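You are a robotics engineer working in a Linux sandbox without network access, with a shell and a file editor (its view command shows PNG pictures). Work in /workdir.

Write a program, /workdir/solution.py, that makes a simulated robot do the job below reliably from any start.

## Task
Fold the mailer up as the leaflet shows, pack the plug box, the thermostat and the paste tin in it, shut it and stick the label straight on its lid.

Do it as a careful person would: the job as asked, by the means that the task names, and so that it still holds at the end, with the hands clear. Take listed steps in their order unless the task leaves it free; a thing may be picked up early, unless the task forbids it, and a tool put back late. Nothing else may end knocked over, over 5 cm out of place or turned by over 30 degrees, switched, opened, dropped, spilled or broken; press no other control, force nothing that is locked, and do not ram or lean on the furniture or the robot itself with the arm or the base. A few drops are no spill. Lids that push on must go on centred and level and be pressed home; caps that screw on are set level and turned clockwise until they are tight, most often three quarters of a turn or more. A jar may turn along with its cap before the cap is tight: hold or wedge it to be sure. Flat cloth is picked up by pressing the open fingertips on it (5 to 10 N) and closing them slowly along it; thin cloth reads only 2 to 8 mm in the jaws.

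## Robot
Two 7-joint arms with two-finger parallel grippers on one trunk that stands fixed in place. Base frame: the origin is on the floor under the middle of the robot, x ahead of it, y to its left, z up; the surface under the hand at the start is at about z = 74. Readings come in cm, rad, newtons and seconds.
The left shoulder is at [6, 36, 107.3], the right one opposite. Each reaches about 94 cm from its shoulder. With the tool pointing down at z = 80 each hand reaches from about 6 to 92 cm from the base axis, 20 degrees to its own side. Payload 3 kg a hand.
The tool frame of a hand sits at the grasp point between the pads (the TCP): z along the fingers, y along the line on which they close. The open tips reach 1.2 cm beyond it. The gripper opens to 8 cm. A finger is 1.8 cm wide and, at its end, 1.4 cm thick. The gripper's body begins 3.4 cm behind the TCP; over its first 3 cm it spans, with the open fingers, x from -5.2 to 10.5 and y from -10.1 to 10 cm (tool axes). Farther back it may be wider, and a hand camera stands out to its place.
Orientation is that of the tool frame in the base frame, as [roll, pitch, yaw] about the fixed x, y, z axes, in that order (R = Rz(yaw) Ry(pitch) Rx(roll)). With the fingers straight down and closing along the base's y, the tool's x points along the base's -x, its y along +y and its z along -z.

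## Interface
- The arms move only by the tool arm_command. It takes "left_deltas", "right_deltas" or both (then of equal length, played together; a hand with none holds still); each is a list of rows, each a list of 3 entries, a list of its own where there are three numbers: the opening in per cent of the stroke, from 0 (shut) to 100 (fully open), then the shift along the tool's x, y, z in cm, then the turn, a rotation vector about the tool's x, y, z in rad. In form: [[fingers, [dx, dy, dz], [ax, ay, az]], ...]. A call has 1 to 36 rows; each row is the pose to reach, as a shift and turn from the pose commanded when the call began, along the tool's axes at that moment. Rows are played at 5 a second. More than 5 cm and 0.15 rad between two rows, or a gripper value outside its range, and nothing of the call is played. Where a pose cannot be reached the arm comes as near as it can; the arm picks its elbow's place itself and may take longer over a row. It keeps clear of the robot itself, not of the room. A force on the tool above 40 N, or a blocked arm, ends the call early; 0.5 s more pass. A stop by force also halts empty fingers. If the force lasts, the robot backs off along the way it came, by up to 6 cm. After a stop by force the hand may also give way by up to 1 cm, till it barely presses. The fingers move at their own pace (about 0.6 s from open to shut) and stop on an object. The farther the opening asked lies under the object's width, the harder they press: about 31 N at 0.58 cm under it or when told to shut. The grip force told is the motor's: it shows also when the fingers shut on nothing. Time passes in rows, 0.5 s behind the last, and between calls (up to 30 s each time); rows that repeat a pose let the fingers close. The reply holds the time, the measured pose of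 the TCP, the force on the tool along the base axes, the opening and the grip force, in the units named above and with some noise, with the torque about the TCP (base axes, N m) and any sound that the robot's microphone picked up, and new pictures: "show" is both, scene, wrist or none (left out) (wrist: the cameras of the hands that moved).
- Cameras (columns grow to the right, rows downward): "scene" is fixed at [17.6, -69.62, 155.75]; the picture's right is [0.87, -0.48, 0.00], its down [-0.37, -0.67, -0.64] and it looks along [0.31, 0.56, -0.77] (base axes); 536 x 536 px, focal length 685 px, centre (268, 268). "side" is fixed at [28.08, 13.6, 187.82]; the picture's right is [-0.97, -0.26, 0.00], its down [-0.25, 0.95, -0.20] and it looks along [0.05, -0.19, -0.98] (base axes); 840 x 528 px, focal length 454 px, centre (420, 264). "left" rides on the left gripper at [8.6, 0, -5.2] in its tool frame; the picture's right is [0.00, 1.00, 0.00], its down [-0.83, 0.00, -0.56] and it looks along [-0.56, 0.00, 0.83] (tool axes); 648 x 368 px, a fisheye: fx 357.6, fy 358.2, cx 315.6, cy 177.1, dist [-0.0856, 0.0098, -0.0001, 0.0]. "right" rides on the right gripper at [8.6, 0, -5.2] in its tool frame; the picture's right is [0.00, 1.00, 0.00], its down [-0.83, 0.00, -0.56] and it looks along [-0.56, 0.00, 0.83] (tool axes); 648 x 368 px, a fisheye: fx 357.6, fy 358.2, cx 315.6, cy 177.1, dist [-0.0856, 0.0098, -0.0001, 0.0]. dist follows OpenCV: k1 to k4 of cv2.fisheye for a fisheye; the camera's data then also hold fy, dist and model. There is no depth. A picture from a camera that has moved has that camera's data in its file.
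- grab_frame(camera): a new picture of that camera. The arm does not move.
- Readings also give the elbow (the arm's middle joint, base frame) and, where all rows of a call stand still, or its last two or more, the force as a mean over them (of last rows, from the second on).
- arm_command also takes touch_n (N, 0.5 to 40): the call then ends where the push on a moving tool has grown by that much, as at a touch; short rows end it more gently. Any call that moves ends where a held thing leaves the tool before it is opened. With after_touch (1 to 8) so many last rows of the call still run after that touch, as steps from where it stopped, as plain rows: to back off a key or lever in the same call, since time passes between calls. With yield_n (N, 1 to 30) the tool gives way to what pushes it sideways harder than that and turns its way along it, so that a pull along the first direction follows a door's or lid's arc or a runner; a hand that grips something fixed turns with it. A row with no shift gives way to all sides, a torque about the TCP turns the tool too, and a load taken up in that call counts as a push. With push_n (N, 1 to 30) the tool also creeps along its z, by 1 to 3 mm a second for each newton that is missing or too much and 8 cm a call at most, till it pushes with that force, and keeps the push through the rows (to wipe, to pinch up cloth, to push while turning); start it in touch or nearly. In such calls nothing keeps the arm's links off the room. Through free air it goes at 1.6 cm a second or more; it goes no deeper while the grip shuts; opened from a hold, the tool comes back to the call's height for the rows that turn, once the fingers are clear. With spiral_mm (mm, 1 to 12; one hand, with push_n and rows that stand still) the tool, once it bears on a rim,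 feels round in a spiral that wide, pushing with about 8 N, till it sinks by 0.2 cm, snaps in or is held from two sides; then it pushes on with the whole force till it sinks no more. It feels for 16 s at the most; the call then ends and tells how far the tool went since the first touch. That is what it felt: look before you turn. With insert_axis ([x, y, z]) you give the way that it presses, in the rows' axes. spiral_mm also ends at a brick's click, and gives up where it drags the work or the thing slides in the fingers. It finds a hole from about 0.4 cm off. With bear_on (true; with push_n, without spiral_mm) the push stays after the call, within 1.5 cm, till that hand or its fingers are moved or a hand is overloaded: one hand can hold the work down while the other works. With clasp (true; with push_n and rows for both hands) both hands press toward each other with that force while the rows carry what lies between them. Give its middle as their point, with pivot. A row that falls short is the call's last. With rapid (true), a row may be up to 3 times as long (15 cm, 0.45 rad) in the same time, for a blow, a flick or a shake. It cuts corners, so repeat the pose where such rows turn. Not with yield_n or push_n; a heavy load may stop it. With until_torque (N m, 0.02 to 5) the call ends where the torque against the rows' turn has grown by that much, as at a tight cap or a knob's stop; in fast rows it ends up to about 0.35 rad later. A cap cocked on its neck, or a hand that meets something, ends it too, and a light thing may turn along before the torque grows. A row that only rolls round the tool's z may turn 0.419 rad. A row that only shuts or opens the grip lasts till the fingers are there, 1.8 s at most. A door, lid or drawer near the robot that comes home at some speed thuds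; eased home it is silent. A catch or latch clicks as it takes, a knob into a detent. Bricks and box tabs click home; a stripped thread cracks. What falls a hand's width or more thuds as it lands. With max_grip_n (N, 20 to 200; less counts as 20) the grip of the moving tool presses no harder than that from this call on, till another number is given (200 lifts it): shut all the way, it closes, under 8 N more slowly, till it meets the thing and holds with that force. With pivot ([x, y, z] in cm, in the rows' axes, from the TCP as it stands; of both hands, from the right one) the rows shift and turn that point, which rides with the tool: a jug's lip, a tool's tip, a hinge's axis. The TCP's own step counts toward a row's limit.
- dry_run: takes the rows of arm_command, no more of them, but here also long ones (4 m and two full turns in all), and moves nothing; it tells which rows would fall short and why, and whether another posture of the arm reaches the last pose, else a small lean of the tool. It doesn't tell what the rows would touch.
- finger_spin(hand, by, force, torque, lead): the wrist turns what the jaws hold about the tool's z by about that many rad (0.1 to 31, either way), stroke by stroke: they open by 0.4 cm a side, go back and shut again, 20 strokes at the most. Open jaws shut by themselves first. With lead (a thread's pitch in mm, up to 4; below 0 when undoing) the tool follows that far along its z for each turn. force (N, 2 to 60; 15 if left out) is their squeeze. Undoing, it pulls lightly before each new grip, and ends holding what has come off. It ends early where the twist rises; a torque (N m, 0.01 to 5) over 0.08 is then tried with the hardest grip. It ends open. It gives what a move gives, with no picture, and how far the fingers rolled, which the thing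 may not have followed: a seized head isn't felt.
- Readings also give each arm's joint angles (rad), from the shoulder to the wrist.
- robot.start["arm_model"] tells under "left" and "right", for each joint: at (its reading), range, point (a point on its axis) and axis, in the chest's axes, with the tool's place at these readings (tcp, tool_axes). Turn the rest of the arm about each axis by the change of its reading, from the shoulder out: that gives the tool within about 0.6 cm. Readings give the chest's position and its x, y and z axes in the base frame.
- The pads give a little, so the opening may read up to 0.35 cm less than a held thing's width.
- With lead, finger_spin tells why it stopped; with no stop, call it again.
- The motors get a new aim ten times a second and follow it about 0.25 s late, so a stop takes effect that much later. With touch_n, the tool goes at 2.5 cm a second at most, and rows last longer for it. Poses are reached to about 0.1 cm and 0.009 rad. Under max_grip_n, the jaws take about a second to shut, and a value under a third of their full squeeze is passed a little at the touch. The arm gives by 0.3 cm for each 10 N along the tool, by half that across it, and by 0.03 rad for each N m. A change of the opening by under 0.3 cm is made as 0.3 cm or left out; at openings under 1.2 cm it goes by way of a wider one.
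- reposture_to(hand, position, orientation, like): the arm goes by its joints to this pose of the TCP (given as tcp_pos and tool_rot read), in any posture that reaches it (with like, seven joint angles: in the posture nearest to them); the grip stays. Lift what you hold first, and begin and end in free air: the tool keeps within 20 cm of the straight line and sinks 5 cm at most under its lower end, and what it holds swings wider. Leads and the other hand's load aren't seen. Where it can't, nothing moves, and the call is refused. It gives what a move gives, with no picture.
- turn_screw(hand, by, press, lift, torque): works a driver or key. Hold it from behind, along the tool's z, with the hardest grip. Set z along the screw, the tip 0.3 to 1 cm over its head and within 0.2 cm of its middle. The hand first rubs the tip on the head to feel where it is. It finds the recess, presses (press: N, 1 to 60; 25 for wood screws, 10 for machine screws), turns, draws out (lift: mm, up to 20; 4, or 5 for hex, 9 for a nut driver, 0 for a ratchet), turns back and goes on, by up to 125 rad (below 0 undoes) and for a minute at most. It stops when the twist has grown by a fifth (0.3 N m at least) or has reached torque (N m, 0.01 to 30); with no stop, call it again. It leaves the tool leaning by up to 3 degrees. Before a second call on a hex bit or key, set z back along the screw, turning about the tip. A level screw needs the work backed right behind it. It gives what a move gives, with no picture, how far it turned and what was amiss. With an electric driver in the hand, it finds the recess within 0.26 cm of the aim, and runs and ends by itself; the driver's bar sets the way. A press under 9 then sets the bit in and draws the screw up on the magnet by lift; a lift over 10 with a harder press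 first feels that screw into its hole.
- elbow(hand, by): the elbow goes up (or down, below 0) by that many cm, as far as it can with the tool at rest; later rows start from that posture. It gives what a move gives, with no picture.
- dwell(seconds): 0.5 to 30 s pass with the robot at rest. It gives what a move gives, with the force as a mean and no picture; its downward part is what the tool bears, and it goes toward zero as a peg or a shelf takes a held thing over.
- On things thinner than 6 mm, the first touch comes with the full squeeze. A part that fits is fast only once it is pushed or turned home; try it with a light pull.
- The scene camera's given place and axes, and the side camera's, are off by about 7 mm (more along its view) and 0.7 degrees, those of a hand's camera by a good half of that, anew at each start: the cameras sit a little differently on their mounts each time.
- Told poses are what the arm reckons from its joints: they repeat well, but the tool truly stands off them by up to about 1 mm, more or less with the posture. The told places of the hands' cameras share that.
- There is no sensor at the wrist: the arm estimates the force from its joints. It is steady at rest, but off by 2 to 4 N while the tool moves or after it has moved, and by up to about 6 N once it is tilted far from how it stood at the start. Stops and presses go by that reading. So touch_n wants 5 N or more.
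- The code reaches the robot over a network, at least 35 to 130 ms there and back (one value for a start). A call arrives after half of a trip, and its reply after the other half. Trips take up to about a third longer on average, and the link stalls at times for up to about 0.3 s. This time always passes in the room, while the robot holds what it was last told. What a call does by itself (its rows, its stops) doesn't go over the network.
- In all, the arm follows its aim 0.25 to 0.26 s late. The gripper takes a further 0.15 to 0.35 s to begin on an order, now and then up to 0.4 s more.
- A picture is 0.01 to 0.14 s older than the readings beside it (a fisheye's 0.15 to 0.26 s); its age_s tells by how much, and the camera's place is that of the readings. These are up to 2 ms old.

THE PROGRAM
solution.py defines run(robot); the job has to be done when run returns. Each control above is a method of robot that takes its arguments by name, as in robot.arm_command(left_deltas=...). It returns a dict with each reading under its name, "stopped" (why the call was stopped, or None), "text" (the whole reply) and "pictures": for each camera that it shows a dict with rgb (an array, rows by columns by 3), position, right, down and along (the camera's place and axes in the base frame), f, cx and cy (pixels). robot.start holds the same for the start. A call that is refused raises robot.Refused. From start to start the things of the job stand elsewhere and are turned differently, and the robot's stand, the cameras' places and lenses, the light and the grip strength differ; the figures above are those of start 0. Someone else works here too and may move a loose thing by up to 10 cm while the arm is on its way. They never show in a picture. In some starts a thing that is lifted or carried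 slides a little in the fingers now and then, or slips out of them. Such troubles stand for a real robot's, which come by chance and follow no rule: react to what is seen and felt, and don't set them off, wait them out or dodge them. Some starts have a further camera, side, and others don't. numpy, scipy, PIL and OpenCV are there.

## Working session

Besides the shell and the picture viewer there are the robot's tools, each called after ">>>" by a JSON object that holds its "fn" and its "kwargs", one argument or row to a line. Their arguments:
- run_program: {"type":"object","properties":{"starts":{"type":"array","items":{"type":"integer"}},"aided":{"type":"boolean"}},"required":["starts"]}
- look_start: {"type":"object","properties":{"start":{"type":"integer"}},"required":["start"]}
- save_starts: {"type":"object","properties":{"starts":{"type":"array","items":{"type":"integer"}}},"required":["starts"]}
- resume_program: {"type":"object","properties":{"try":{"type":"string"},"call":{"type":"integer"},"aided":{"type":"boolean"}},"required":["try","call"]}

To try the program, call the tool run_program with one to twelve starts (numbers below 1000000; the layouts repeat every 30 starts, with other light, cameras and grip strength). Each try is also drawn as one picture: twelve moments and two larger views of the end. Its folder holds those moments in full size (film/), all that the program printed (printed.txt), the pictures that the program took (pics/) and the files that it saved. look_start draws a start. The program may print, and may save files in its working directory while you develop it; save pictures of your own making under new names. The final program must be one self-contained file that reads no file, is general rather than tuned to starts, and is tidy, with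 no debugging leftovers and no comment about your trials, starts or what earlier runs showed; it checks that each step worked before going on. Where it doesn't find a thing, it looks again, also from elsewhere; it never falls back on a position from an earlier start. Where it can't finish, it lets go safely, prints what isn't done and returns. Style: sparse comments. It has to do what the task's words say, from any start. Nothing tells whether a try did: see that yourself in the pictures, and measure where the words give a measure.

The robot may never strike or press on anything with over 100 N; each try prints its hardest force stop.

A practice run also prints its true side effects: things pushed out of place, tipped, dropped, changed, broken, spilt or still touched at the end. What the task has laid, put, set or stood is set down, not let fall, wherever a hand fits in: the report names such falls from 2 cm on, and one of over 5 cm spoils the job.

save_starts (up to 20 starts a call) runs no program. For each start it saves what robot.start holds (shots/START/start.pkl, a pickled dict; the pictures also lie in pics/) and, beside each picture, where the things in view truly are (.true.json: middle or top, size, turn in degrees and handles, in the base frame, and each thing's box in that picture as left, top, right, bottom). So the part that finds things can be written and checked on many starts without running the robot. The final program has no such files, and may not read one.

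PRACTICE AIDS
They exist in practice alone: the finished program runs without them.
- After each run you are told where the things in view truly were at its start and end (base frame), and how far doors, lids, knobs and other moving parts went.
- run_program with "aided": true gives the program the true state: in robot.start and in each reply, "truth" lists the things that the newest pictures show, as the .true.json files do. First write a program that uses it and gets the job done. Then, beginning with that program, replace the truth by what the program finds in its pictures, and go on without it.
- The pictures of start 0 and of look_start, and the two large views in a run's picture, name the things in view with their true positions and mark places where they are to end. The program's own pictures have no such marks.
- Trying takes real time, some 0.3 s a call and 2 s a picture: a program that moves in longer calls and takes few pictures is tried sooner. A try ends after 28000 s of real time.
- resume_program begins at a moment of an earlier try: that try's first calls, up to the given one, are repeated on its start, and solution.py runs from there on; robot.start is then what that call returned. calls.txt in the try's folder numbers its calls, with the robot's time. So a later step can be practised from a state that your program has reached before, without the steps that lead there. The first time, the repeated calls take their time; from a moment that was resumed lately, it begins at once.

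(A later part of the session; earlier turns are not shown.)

```bash
cd /workdir && grep -n "def " src/d_job.py | sed -n 28,80p | tr '\n' ' ' | cut -c1-2500; echo; for r in 052 067 072 074 076 077 078; do echo == $r; cut -c1-170 runs/${r}_start15/printed.txt | grep -v '^weight' | tail -22; done
```

```text
202:    def __init__(self, robot): 209:    def view(self, hand): 219:    def look(self, hand, target, azimuth, tilt, distance, height=100): 228:    def survey(self): 246:    def locate_blank(self, views): 254:    def item_gap(self, name, place): 264:    def make_room(self, swept): 270:        def clear(name, place): 288:    def drag(self, last): 307:    def lay_out(self): 324:    def hold_down(self, hand, T, force, opening): 331:    def pick(self, name, hand, height, lean=0): 353:    def park(self, name, place): 363:    def take_front(self, hand, angle=72): 368:        def hooking(a, lap, under=0): 387:    def bend_front(self, angle): 391:    def front_pose(self, angle, box=None): 394:    def placed(self, hand, way): 398:    def set_front(self): 403:        def pushing(angle): 420:    def fold_front_ear(self, hand): 436:    def scoop_up(self, hand, way, height, name): 454:    def fold_back_ear(self, hand): 461:    def lift_side(self, hand): 467:    def change_hands(self): 479:    def slide(self, box): 484:    def let_go(self, hand, opening=30): 488:    def raise_back(self, hand): 503:    def pin_walls(self, hand): 505:        def astride(z): 514:    def hold_box(self, hand, x=6.9, y=-5.7, pitch=0): 523:    def roll_side(self, hand): 542:    def latch_side(self, hand): 546:        def astride(x, z, opening): 563:    def pack(self, name, hand): 579:    def unhand(self, hand): 584:    def fold_wing(self, hand): 603:    def fold_tuck(self, hand): 626:    def hold_rim(self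, hand): 636:    def shut_lid(self, hand): 

== 052
under: box [52.2  7. ] -90.0 z0.25 t3 |front=92 LFE=78 LBE=18 | l [-11.23   8.84   4.7 ] F[ 1 -1 -4] w7.96 | r [ 6.87 -6.22  6.16] F[ 0 -4  7] w0.28
mid: box [52.2  6.9] -90.6 z0.25 t2 |front=92 LFE=78 LBE=57 | l [-9.26  9.13  7.11] F[ 1  1 -4] w6.89 | r [ 6.87 -6.17  6.18] F[-1 -1  7] w0.28
up: box [52.2  6.9] -90.6 z-0.05 t0 |front=90 LFE=78 LBE=138 | l [-4.82  9.2   4.76] F[ 0  1 -1] w3.22 | r [ 6.89 -6.16  6.18] F[-1 -1  8] w0.28
LBE: box [52.1  7. ] -90.0 z0.05 t0 |front=90 LFE=78 LBE=80 | l [-8.75  9.36 12.08] F[ 3 -1 -3] w6.42 | r [ 6.89 -6.16  6.17] F[-1 -1  6] w0.28
tilted: box [52.1  6.9] -90.0 z3.55 t8 |front=76 LFE=78 LBE=80 LO=0 zLO=3.4 | l [-22.74   0.08  10.78] F[ 2  0 -2] w8.00 | r [ 6.76 -6.8  10.48] F[-2 -2  0] w0.28
under: box [52.2  7. ] -90.0 z0.05 t0 |front=90 LFE=78 LBE=80 LO=6 LT=3 LI=2 | l [-19.65  -0.06   4.79] F[ 1  1 -3] w8.00 | r [ 6.92 -6.19  6.15] F[ 1 -1  8] w0.28
mid: box [52.3  7. ] -90.0 z0.05 t0 |front=88 LFE=82 LBE=80 LO=30 LT=12 LI=10 | l [-16.42  -0.14  11.64] F[ 0  0 -3] w8.00 | r [ 6.92 -6.31  6.15] F[ 1 -2  7] w0.28
up: box [52.3  7. ] -90.0 z0.05 t0 |front=89 LFE=87 LBE=80 LO=57 LT=8 LI=8 | l [-12.39  -0.16  14.75] F[ 1 -1 -3] w8.00 | r [ 6.93 -6.26  6.15] F[0 0 6] w0.28
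LS: box [52.3  7. ] -90.0 z0.05 t0 |front=89 LFE=81 LBE=80 LO=24 | l [-21.13  -0.18   6.94] F[ 3 -1 -3] w8.00 | r [ 6.92 -6.27  6.15] F[0 0 7] w0.28
changed: box [52.3  6.9] -90.6 z-0.05 t0 |front=82 LFE=78 LBE=80 LO=23 | l [-7.43 -7.01  6.03] F[ 1 -1 -1] w0.28
ear: box [52.3  7. ] -90.6 z0.05 t0 |front=89 LFE=78 LO=16 RFE=142 | l [-7.43 -6.16  6.18] F[ 0 -1 -2] w0.28 | r [ 7.08 -2.42  5.23] F[-2  0  0] w0.00
RFE: box [52.3  6.9] -90.6 z0.05 t0 |front=89 LFE=79 LBE=80 LO=16 RFE=83 | l [-7.52 -6.15  6.17] F[ 1 -1 -2] w0.28 | r [12.49 -2.59 12.17] F[-2  0  0] w0.00
tilted: box [52.1  7. ] -90.6 z5.85 t12 |front=73 LFE=78 LO=18 RFE=83 RBE=0 zRBE=3.9 | l [-7.43 -6.5  13.25] F[ 0 -1 -1] w0.28 | r [14.36  9.1  10.56] F[-3  0  1] w8.00
under: box [52.3  6.9] -90.6 z0.05 t0 |front=89 LFE=78 LO=16 RFE=83 RBE=22 | l [-7.42 -6.19  6.17] F[ 1 -1  1] w0.28 | r [11.35  8.9   4.51] F[-1 -1  0] w8.00
mid: box [52.3  6.9] -90.6 z0.05 t1 |front=89 LFE=78 LO=16 RFE=83 RBE=62 | l [-7.45 -6.16  6.18] F[1 0 0] w0.28 | r [9.04 9.29 6.87] F[-1 -2 -2] w6.92
up: box [52.3  6.9] -90.6 z0.05 t0 |front=89 LFE=79 LO=16 RBE=141 | l [-7.45 -6.17  6.18] F[2 0 0] w0.28 | r [4.68 9.4  4.61] F[-1 -2  2] w3.22
RBE: box [52.3  6.9] -90.6 z0.05 t0 |front=90 LFE=79 LO=17 RFE=83 RBE=82 | l [-7.44 -6.18  6.17] F[1 0 0] w0.28 | r [ 8.83  9.28 11.84] F[-1 -1  0] w6.42
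tilted: box [52.   6.9] -91.2 z3.65 t8 |front=77 LFE=78 LO=18 RFE=83 RBE=82 RO=0 zRO=3.8 | l [-7.42 -6.52 10.64] F[ 1 -1 -2] w0.28 | r [22.65  0.49 10.53] F[-2 -2  1] w8.
under: box [52.3  6.9] -90.6 z0.05 t0 |front=90 LFE=78 LO=16 RFE=83 RBE=82 RO=6 RT=2 RI=2 | l [-7.47 -6.2   6.15] F[-1  0  0] w0.28 | r [19.61 -0.02  4.51] F[-2 -1 -1] w8
mid: box [52.3  6.9] -90.6 z0.05 t0 |front=89 LFE=79 LO=18 RFE=83 RBE=82 RO=31 RT=10 RI=9 | l [-7.5  -6.22  6.17] F[-2 -1 -1] w0.28 | r [16.44 -0.07 11.39] F[-1  1  0] w8
up: box [52.3  6.9] -90.6 z0.05 t0 |front=89 LFE=79 LO=17 RFE=87 RBE=82 RO=57 RT=8 RI=7 | l [-7.49 -6.2   6.17] F[ 0  0 -2] w0.28 | r [12.41 -0.05 14.55] F[-1 -2  1] w8.0
RS: box [52.3  6.9] -90.6 z0.05 t0 |front=89 LFE=79 LO=17 RFE=83 RBE=82 RO=25 | l [-7.45 -6.2   6.16] F[ 0  0 -2] w0.28 | r [21.09 -0.04  6.66] F[-3  0  0] w8.00
== 067
resume: box [52.3  6.9] -90.6 z0.05 t0 |front=89 LFE=79 LO=17 RFE=83 RBE=82 RO=25 | l [-7.46 -6.19  6.15] F[ 0  0 -2] w0.28 | r [21.12 -0.03  6.65] F[-3  0  1] w8.00
60: box [51.6  6.8] -92.9 z0.05 t0 |front=91 back=47 LO=11 RBE=88 RO=17 | l [-7.5  -6.06  6.08] F[-5 -9  1] w0.30 | r [9.04 6.5  6.48] F[4 8 0] w0.29
up: box [51.9  6.9] -91.7 z0.05 t0 |front=91 back=83 LBE=80 RBE=92 | l [-7.42 -6.1   6.12] F[-3 -4 -1] w0.28 | r [8.81 2.84 5.07] F[ 4 -3 17] w0.28
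pinned: box [52.3  7.2] -92.3 z-0.05 t0 |front=86 back=88 LO=18 RO=18 | l [-7.11 -5.42  3.07] F[-2 -4 25] w2.46 | r [8.96 2.35 4.68] F[ 2 -5 19] w0.28
[ 3.99 -0.4   0.  ]
free: box [52.3  7.2] -92.3 z0.05 t0 |front=86 RBE=82 | l [-7.1  -5.39  3.07] F[-1 -4 23] w2.47 | r [9.13 0.95 9.62] F[-1  0  0] w2.38
outside: box [52.3  7.1] -92.3 z0.05 t0 |front=86 RO=18 RT=1 RI=1 | l [-7.17 -5.38  3.07] F[ 1 -4 25] w2.46 | r [22.1  -1.03 12.4 ] F[-1 -1  0] w7.97
88: box [52.3  7.1] -92.3 z0.05 t0 |front=85 RFE=89 RBE=84 RO=83 RT=6 RI=5 | l [-7.14 -5.38  3.08] F[ 0 -3 24] w2.44 | r [ 8.58 -0.97 14.57] F[ 0 -1  0] w4.44
raised: box [52.4  7.1] -92.3 z0.05 t0 |front=85 back=37 RFE=83 RT=1 RI=1 | l [-7.13 -5.47  3.08] F[ 1 -3 24] w2.42 | r [22.51 -0.96 17.57] F[-2 -1 -1] w0.00
3: box [52.4  7.1] -92.3 z0.05 t0 |front=84 RFE=90 RBE=94 RO=90 RT=51 RI=15 | l [-7.1  -5.48  3.08] F[ 0 -2 24] w2.40 | r [ 8.82 -0.89  8.33] F[-2  0  4] w6.43
6: box [52.4  7.1] -92.3 z0.05 t0 |front=84 back=32 RBE=87 RO=86 RT=54 RI=83 | l [-7.09 -5.47  3.08] F[ 1 -2 24] w2.40 | r [ 8.01 -0.93  4.4 ] F[-2 -1  2] w4.80
7: box [52.4  7.1] -92.3 z0.05 t0 |front=84 back=32 RO=88 RT=48 RI=103 | l [-7.09 -5.45  3.07] F[ 0 -2 25] w2.40 | r [ 8.23 -0.91  4.19] F[-5 -3  2] w3.22
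8: box [52.4  7. ] -92.9 z0.05 t0 |front=84 RBE=90 RO=90 RT=49 RI=121 | l [-7.1  -5.51  3.06] F[ 1 -2 24] w2.41 | r [ 8.86 -0.89  4.14] F[-3 -1  2] w1.79
shut: box [52.4  7. ] -92.9 z0.05 t0 |front=84 RO=90 RT=57 RI=122 | l [-7.11 -5.51  3.06] F[ 0 -3 26] w2.40 | r [ 9.01 -0.9   4.12] F[ 1 -1  0] w0.88
done: box [52.4  7. ] -92.9 z0.05 t0 |front=84 RFE=83 RBE=82 RO=51 RT=30 RI=69 | l [-7.1  -5.52  3.05] F[ 0 -3 26] w2.39 | r [ 9.   -1.03 10.12] F[-3 -1  1] w5.62
== 072
right_torque: [-0.18, 0.03, 0.06]
right_grip_width: 0.91
right_grasp_force: 28.2
right_joint angles: [0.995, 0.6, -0.316, 2.121, 0.389, 0.478, 0.438]
right_elbow: [21.39, -17.02, 128.9]
right joints allow a turn about the tool's z of: [0.0, -5.061]
chest position: [-0.06, -0.03, 107.3]
chest axes: [[1.0, 0.0, 0.0006], [0.0, 1.0, 0.0003], [-0.0006, -0.0003, 1.0]]
shut: box [52.5  7. ] -93.4 z-0.05 t0 |front=87 back=88 RO=90 RT=71 RI=109 | l [-7.12 -5.55  3.14] F[ 0 -4 26] w2.40 | r [ 9.   -0.99  3.58] F[4 0 6] w0.91
open: box [52.5  7. ] -93.4 z-0.05 t0 |front=87 back=88 RO=90 RT=78 RI=101 | l [-7.13 -5.55  3.14] F[ 0 -4 26] w2.40 | r [ 9.03 -1.05  3.62] F[-2 -1  0] w1.61
down: box [52.5  7. ] -93.4 z-0.05 t0 |front=87 back=88 RO=90 RT=81 RI=99 | l [-7.13 -5.55  3.14] F[ 0 -4 26] w2.40 | r [ 8.69 -0.99  3.45] F[ 1 -2  6] w1.61 <heard: clic
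down: box [52.5  7. ] -93.4 z-0.05 t0 |front=87 back=88 RO=90 RT=81 RI=99 | l [-7.13 -5.54  3.14] F[ 0 -3 26] w2.40 | r [ 8.68 -0.97  3.44] F[ 1 -3 10] w1.61
down: box [52.5  7. ] -93.4 z-0.05 t0 |front=87 back=88 RO=90 RT=84 RI=95 | l [-7.13 -5.54  3.14] F[ 0 -3 26] w2.39 | r [ 8.67 -0.97  3.4 ] F[ 2 -4 13] w1.62
down: box [52.5  7. ] -93.4 z-0.05 t0 |front=87 back=88 RO=90 RT=89 RI=91 | l [-7.13 -5.54  3.14] F[ 0 -3 25] w2.39 | r [ 8.64 -0.95  3.36] F[ 3 -6 18] w1.64
clock: 447.3
left_tcp_pos: [47.4, 14.45, 77.14]
left_tool_rot: [-3.111, 0.007, 1.74]
left_wrist_force: [-2.6, -0.2, 25.3]
left_still pressing with: 25
left_torque: [0.29, -0.67, -0.01]
left_grip_width
up: box [52.5  7. ] -93.4 z-0.05 t0 |front=87 RO=90 RT=89 RI=91 | l [-7.13 -5.54  3.14] F[ 0 -4 26] w2.40 | r [ 8.77 -1.04  4.63] F[-2 -2  1] w1.61
== 074
free: box [52.5  7.1] -93.4 z-0.05 t0 |front=88 back=89 LFE=78 | r [ 8.87 -0.98 10.59] F[ 0 -1  2] w1.61
held: box [52.5  7.1] -93.4 z0.05 t0 |front=89 back=89 | r [ 6.77 -5.47  3.19] F[ 5 -4 26] w2.41
88: box [52.6  7.2] -93.4 z0.05 t0 |front=89 LFE=89 LO=84 LT=5 LI=5 | l [-8.5  -1.12 14.57] F[ 1  0 -2] w4.45 | r [ 6.79 -5.53  3.18] F[ 1 -3 25] w2.41
raised: box [52.6  7.2] -93.4 z0.05 t0 |front=89 back=87 LFE=86 LT=1 LI=1 RBE=90 | l [-22.54  -1.09  17.63] F[ 2 -1 -3] w0.00 | r [ 6.77 -5.53  3.18] F[ 2 -2 24] w2.41
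curled: box [52.6  7.3] -92.9 z0.05 t0 |front=89 back=87 LFE=90 LBE=90 LO=89 LT=97 LI=65 | l [-8.48 -0.95  4.05] F[ 8 -2  2] w2.33 | r [ 6.75 -5.56  3.17] F[-2 -1 24] w2.
shut: box [52.6  7.3] -92.9 z-0.05 t0 |LO=89 LT=85 LI=80 | l [-8.59 -0.88  3.94] F[ 3 -1  7] w1.90 | r [ 6.73 -5.56  3.17] F[-2 -1 24] w2.41
shut: box [52.7  7.2] -93.4 z0.05 t0 |LO=90 LT=81 LI=100 | l [-9.05 -1.04  4.01] F[-5  0  1] w0.94 | r [ 6.81 -5.59  3.18] F[ 2 -2 25] w2.41 <heard: click, click>
pressed: box [52.7  7.2] -93.4 z-0.05 t0 |back=89 LO=90 LT=89 LI=90 | l [-8.89 -1.01  3.36] F[ 1 -5 17] w1.63 | r [ 6.8  -5.56  3.19] F[ 1  0 24] w2.41
Traceback (most recent call last):
  File "solution.py", line 874, in run
    J.roll_side('left')
    ~~~~~~~~~~~^^^^^^^^
  File "solution.py", line 764, in roll_side
    self.latch_side(hand)
    ~~~~~~~~~~~~~~~^^^^^^
  File "solution.py", line 785, in latch_side
    raise Failed(f'the {hand} wall did not click home')
<run_path>.Failed: the left wall did not click home
== 076
resume: box [52.7  7.2] -93.4 z0.05 t1 |front=89 back=89 LFE=90 LO=90 LT=89 LI=90 RO=90 RT=88 RI=91 | l [-8.96 -1.16  8.99] F[ 0  0 -1] w2.63 | r [ 6.8  -5.6   3.17] F[ 1
box: box [52.4  7.1] -93.4 z-0.05 t0 |front=89 back=89 lid=-0 LI=90 | l [-9.06 -0.79 12.99] F[ 0 -1  0] w2.63
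in: box [52.4  7.1] -93.4 z-0.05 t0 |lid=-0 | l [-3.19  0.36  3.63] F[ 2  1 -1] w4.48
plug box: box [52.4  7.1] -93.4 z-0.05 t0 |lid=-0 | l [-3.17 -4.58 15.12] F[ 2  0 -1] w5.08
plug box [-3.12  0.21  1.2 ] 0
paste tin [-47.09   1.78   1.2 ] 0
thermostat [-47.63  10.77   2.2 ] 0
in: box [52.6  7.1] -92.9 z-0.05 t0 |lid=-2 | l [3.02 1.84 4.31] F[1 0 0] w4.70
paste tin: box [52.6  7.1] -92.9 z-0.05 t0 |lid=-2 | l [ 2.99 -3.17 15.77] F[ 1  1 -1] w5.30
plug box [-3.11  0.14  1.2 ] 0
paste tin [3.02 1.75 1.5 ] 0
thermostat [-47.51  11.04   2.2 ] 0
in: box [52.6  7.1] -92.9 z-0.05 t0 |lid=-2 | l [ 1.52 -2.84  3.61] F[ 1 -1 -1] w5.08
thermostat: box [52.6  7.1] -92.9 z-0.05 t0 |lid=-2 | l [ 1.47 -7.8  15.07] F[ 0  1 -1] w5.68
plug box [-3.11  0.14  1.2 ] 0
paste tin [3.02 1.75 1.5 ] 0
thermostat [ 1.55 -2.93  2.5 ] 1
== 077
pinched: box [52.7  7.1] -92.3 z-0.05 t0 |lid=-0 LW=0 | l [-12.35   6.44  15.29] F[ 0  1 -2] w0.28 | r [  8.84 -10.91   3.44] F[ 2 -2 25] w2.38
rolled: box [52.7  7.1] -92.3 z0.05 t0 |lid=-1 LW=100 | l [-7.5   2.33 15.42] F[-4 -1  1] w0.28 | r [  8.82 -10.88   3.44] F[ 2 -2 24] w2.38
over: box [53.  7.] -92.3 z-0.05 t0 |lid=-3 LW=141 RI=88 | l [-1.73  2.24 15.44] F[-1 -2  0] w5.59 | r [  8.83 -10.97   3.42] F[ 3  3 24] w2.38
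free: box [53.  7.] -92.3 z-0.05 t0 |lid=-1 LW=82 | l [-6.46  0.93 20.07] F[ 0 -2 -1] w5.56 | r [  8.81 -11.     3.41] F[ 4  1 25] w2.38
bent: box [53.  7.] -92.9 z-0.05 t0 |back=86 lid=-17 tuck=34 | l [-4.62 10.05 21.35] F[ 1 -3  6] w0.29 | r [  8.89 -10.95   3.41] F[ 2  1 24] w2.38
open: box [53.  7.] -92.9 z-0.05 t0 |back=88 lid=-8 tuck=13 | l [-4.58  9.98 21.42] F[ 0 -1 -1] w7.99 | r [  8.88 -10.95   3.41] F[ 3  1 25] w2.38
65: box [53.  7.] -92.9 z-0.05 t0 |lid=-19 tuck=59 | l [-4.62 10.33 19.08] F[ 0 -2  7] w7.99 | r [  8.88 -10.96   3.41] F[ 3  1 25] w2.38
over: box [53.  7.] -92.9 z-0.05 t0 |lid=-30 tuck=139 | l [-4.62 12.29 12.9 ] F[0 0 4] w7.99 | r [  8.87 -10.97   3.41] F[ 2  1 25] w2.38
free: box [53.   7.1] -92.9 z-0.05 t0 |lid=-14 tuck=82 | l [-4.46  7.27 25.64] F[ 0  0 -1] w7.99 | r [  8.96 -10.98   3.41] F[ 2  0 24] w2.38
ready: box [52.9  7.1] -92.9 z-0.05 t0 |tuck=82 LBE=90
astride: box [52.9  7.1] -92.9 z-0.05 t0 |lid=-14 tuck=82 LW=105 RW=105 | l [-8.37  8.12 15.29] F[ 1  1 -3] w4.19 | r [ 8.46  8.03 15.32] F[0 0 1] w4.19
mid: box [50.7  7.1] -92.9 z-0.05 t0 |lid=-3 tuck=82 LW=100 RW=102 | l [-8.5   4.87 15.4 ] F[ 2  0 -2] w4.19 | r [ 8.37  4.8  15.48] F[-3 -1  0] w4.20
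down: box [48.1  7.3] -92.9 z-0.05 t0 |lid=18 tuck=86 LW=101 RW=102 | l [-8.44  2.7  11.62] F[ 1  1 -2] w4.21 | r [ 8.42  2.67 11.68] F[-1  0  1] w4.21
free: box [46.9  7.4] -92.9 z-0.05 t0 |lid=3 tuck=82 LW=82 RW=82 | l [-12.41   3.94  14.6 ] F[ 3  0 -3] w4.18 | r [12.44  3.79 14.67] F[-2 -2  0] w4.18
wings: box [46.9  7.4] -92.9 z-0.05 t0 |back=91 lid=3 tuck=82 | r [12.41  3.82 14.64] F[-2 -2  1] w4.18
50: box [51.6  7.3] -91.1 z-0.05 t0 |lid=57 tuck=82 LW=88 RW=88 | r [-0.12 -7.76 13.63] F[ 0 -1  4] w4.72
59: box [53.5  7.3] -91.7 z-0.05 t0 |lid=69 tuck=81 | r [ 0.03 -9.07 11.42] F[-4 -2  2] w5.27
69: box [54.6  7.3] -91.7 z-0.05 t0 |lid=78 tuck=81 | r [  0.07 -10.01   9.55] F[-2 -3  2] w6.59
down: box [54.9  7.4] -91.1 z-0.05 t0 |front=91 lid=86 tuck=62 | r [  0.04 -10.98   8.59] F[-1 -3  6] w7.99
off: box [54.9  7.4] -91.1 z-0.05 t0 |lid=55 tuck=70 | r [  0.01 -12.01  12.1 ] F[-1 -1  1] w4.64
pressed: box [54.9  7.4] -91.1 z-0.05 t0 |lid=86 tuck=57 | r [ -0.07 -12.     3.8 ] F[ 0 -4  9] w0.00
shut: box [54.9  7.4] -91.1 z-0.05 t0 |lid=74 tuck=66 | r [  0.05 -11.95   6.47] F[-2 -1  1] w0.00
== 078
resume: box [52.9  7.1] -92.9 z-0.05 t0 |tuck=82 LBE=90 LW=82 LO=90 LT=91 LI=88
rim: box [52.9  7.1] -92.9 z-0.05 t0 |front=90 back=89 lid=-14 RT=92 RI=88 | l [-10.08  -7.63   7.56] F[ 0 -7 19] w7.88
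held: box [52.9  7.1] -92.9 z-0.05 t0 |lid=-14 | l [-10.08  -7.63   7.56] F[ 0 -7 19] w7.88
42: box [53.  7.] -93.4 z-0.05 t0 |lid=39 tuck=82 LW=87 RW=88 | l [-10.19  -7.8    7.52] F[ 1 -4 18] w7.93 | r [ 2.55 -4.16 14.42] F[-2  0  2] w8.00
51: box [52.9  7. ] -94.0 z-0.05 t0 |lid=48 tuck=100 LW=88 RW=88 | l [-10.12  -7.77   7.53] F[ 1 -4 20] w7.93 | r [ 2.56 -2.89 13.14] F[-2 -1  4] w4.76
59: box [52.9  7. ] -94.0 z-0.05 t0 |lid=56 tuck=118 LW=88 RW=88 | l [-10.12  -7.76   7.53] F[ 1 -4 19] w7.94 | r [ 2.52 -2.33 11.19] F[-2 -1  5] w4.94
69: box [52.9  7. ] -94.0 z-0.05 t0 |lid=65 tuck=110 LW=89 RW=88 | l [-10.07  -7.74   7.51] F[ 0 -4 22] w7.93 | r [ 2.51 -2.29  9.52] F[-2 -4  8] w6.66
down: box [52.9  7. ] -94.0 z-0.05 t0 |lid=86 tuck=93 LW=89 RW=89 RO=90 | l [-10.1   -7.72   7.51] F[ 0 -4 20] w7.93 | r [ 2.61 -3.03  8.18] F[-1 -4  6] w7.94
off: box [52.9  7. ] -94.0 z-0.05 t0 |lid=74 tuck=101 LW=89 RW=89 | l [-10.1   -7.71   7.51] F[ 1 -3 19] w7.94 | r [ 2.18 -4.01 11.75] F[-2 -1  1] w5.86
pressed: box [52.9  7. ] -94.0 z-0.05 t0 |lid=92 tuck=88 LW=89 RW=89 | l [-10.07  -7.69   7.5 ] F[ 0 -3 19] w7.94 | r [ 2.16 -3.87  7.63] F[ 1 -4 11] w0.00
shut: box [52.9  7. ] -94.0 z-0.05 t0 |lid=91 tuck=88 LW=89 RW=89 | l [-10.1   -7.69   7.5 ] F[ 0 -1 19] w7.98 | r [ 2.09 -3.95 10.18] F[ 0 -1  0] w0.00
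end: box [52.9  7. ] -94.0 z-0.05 t0 |
```

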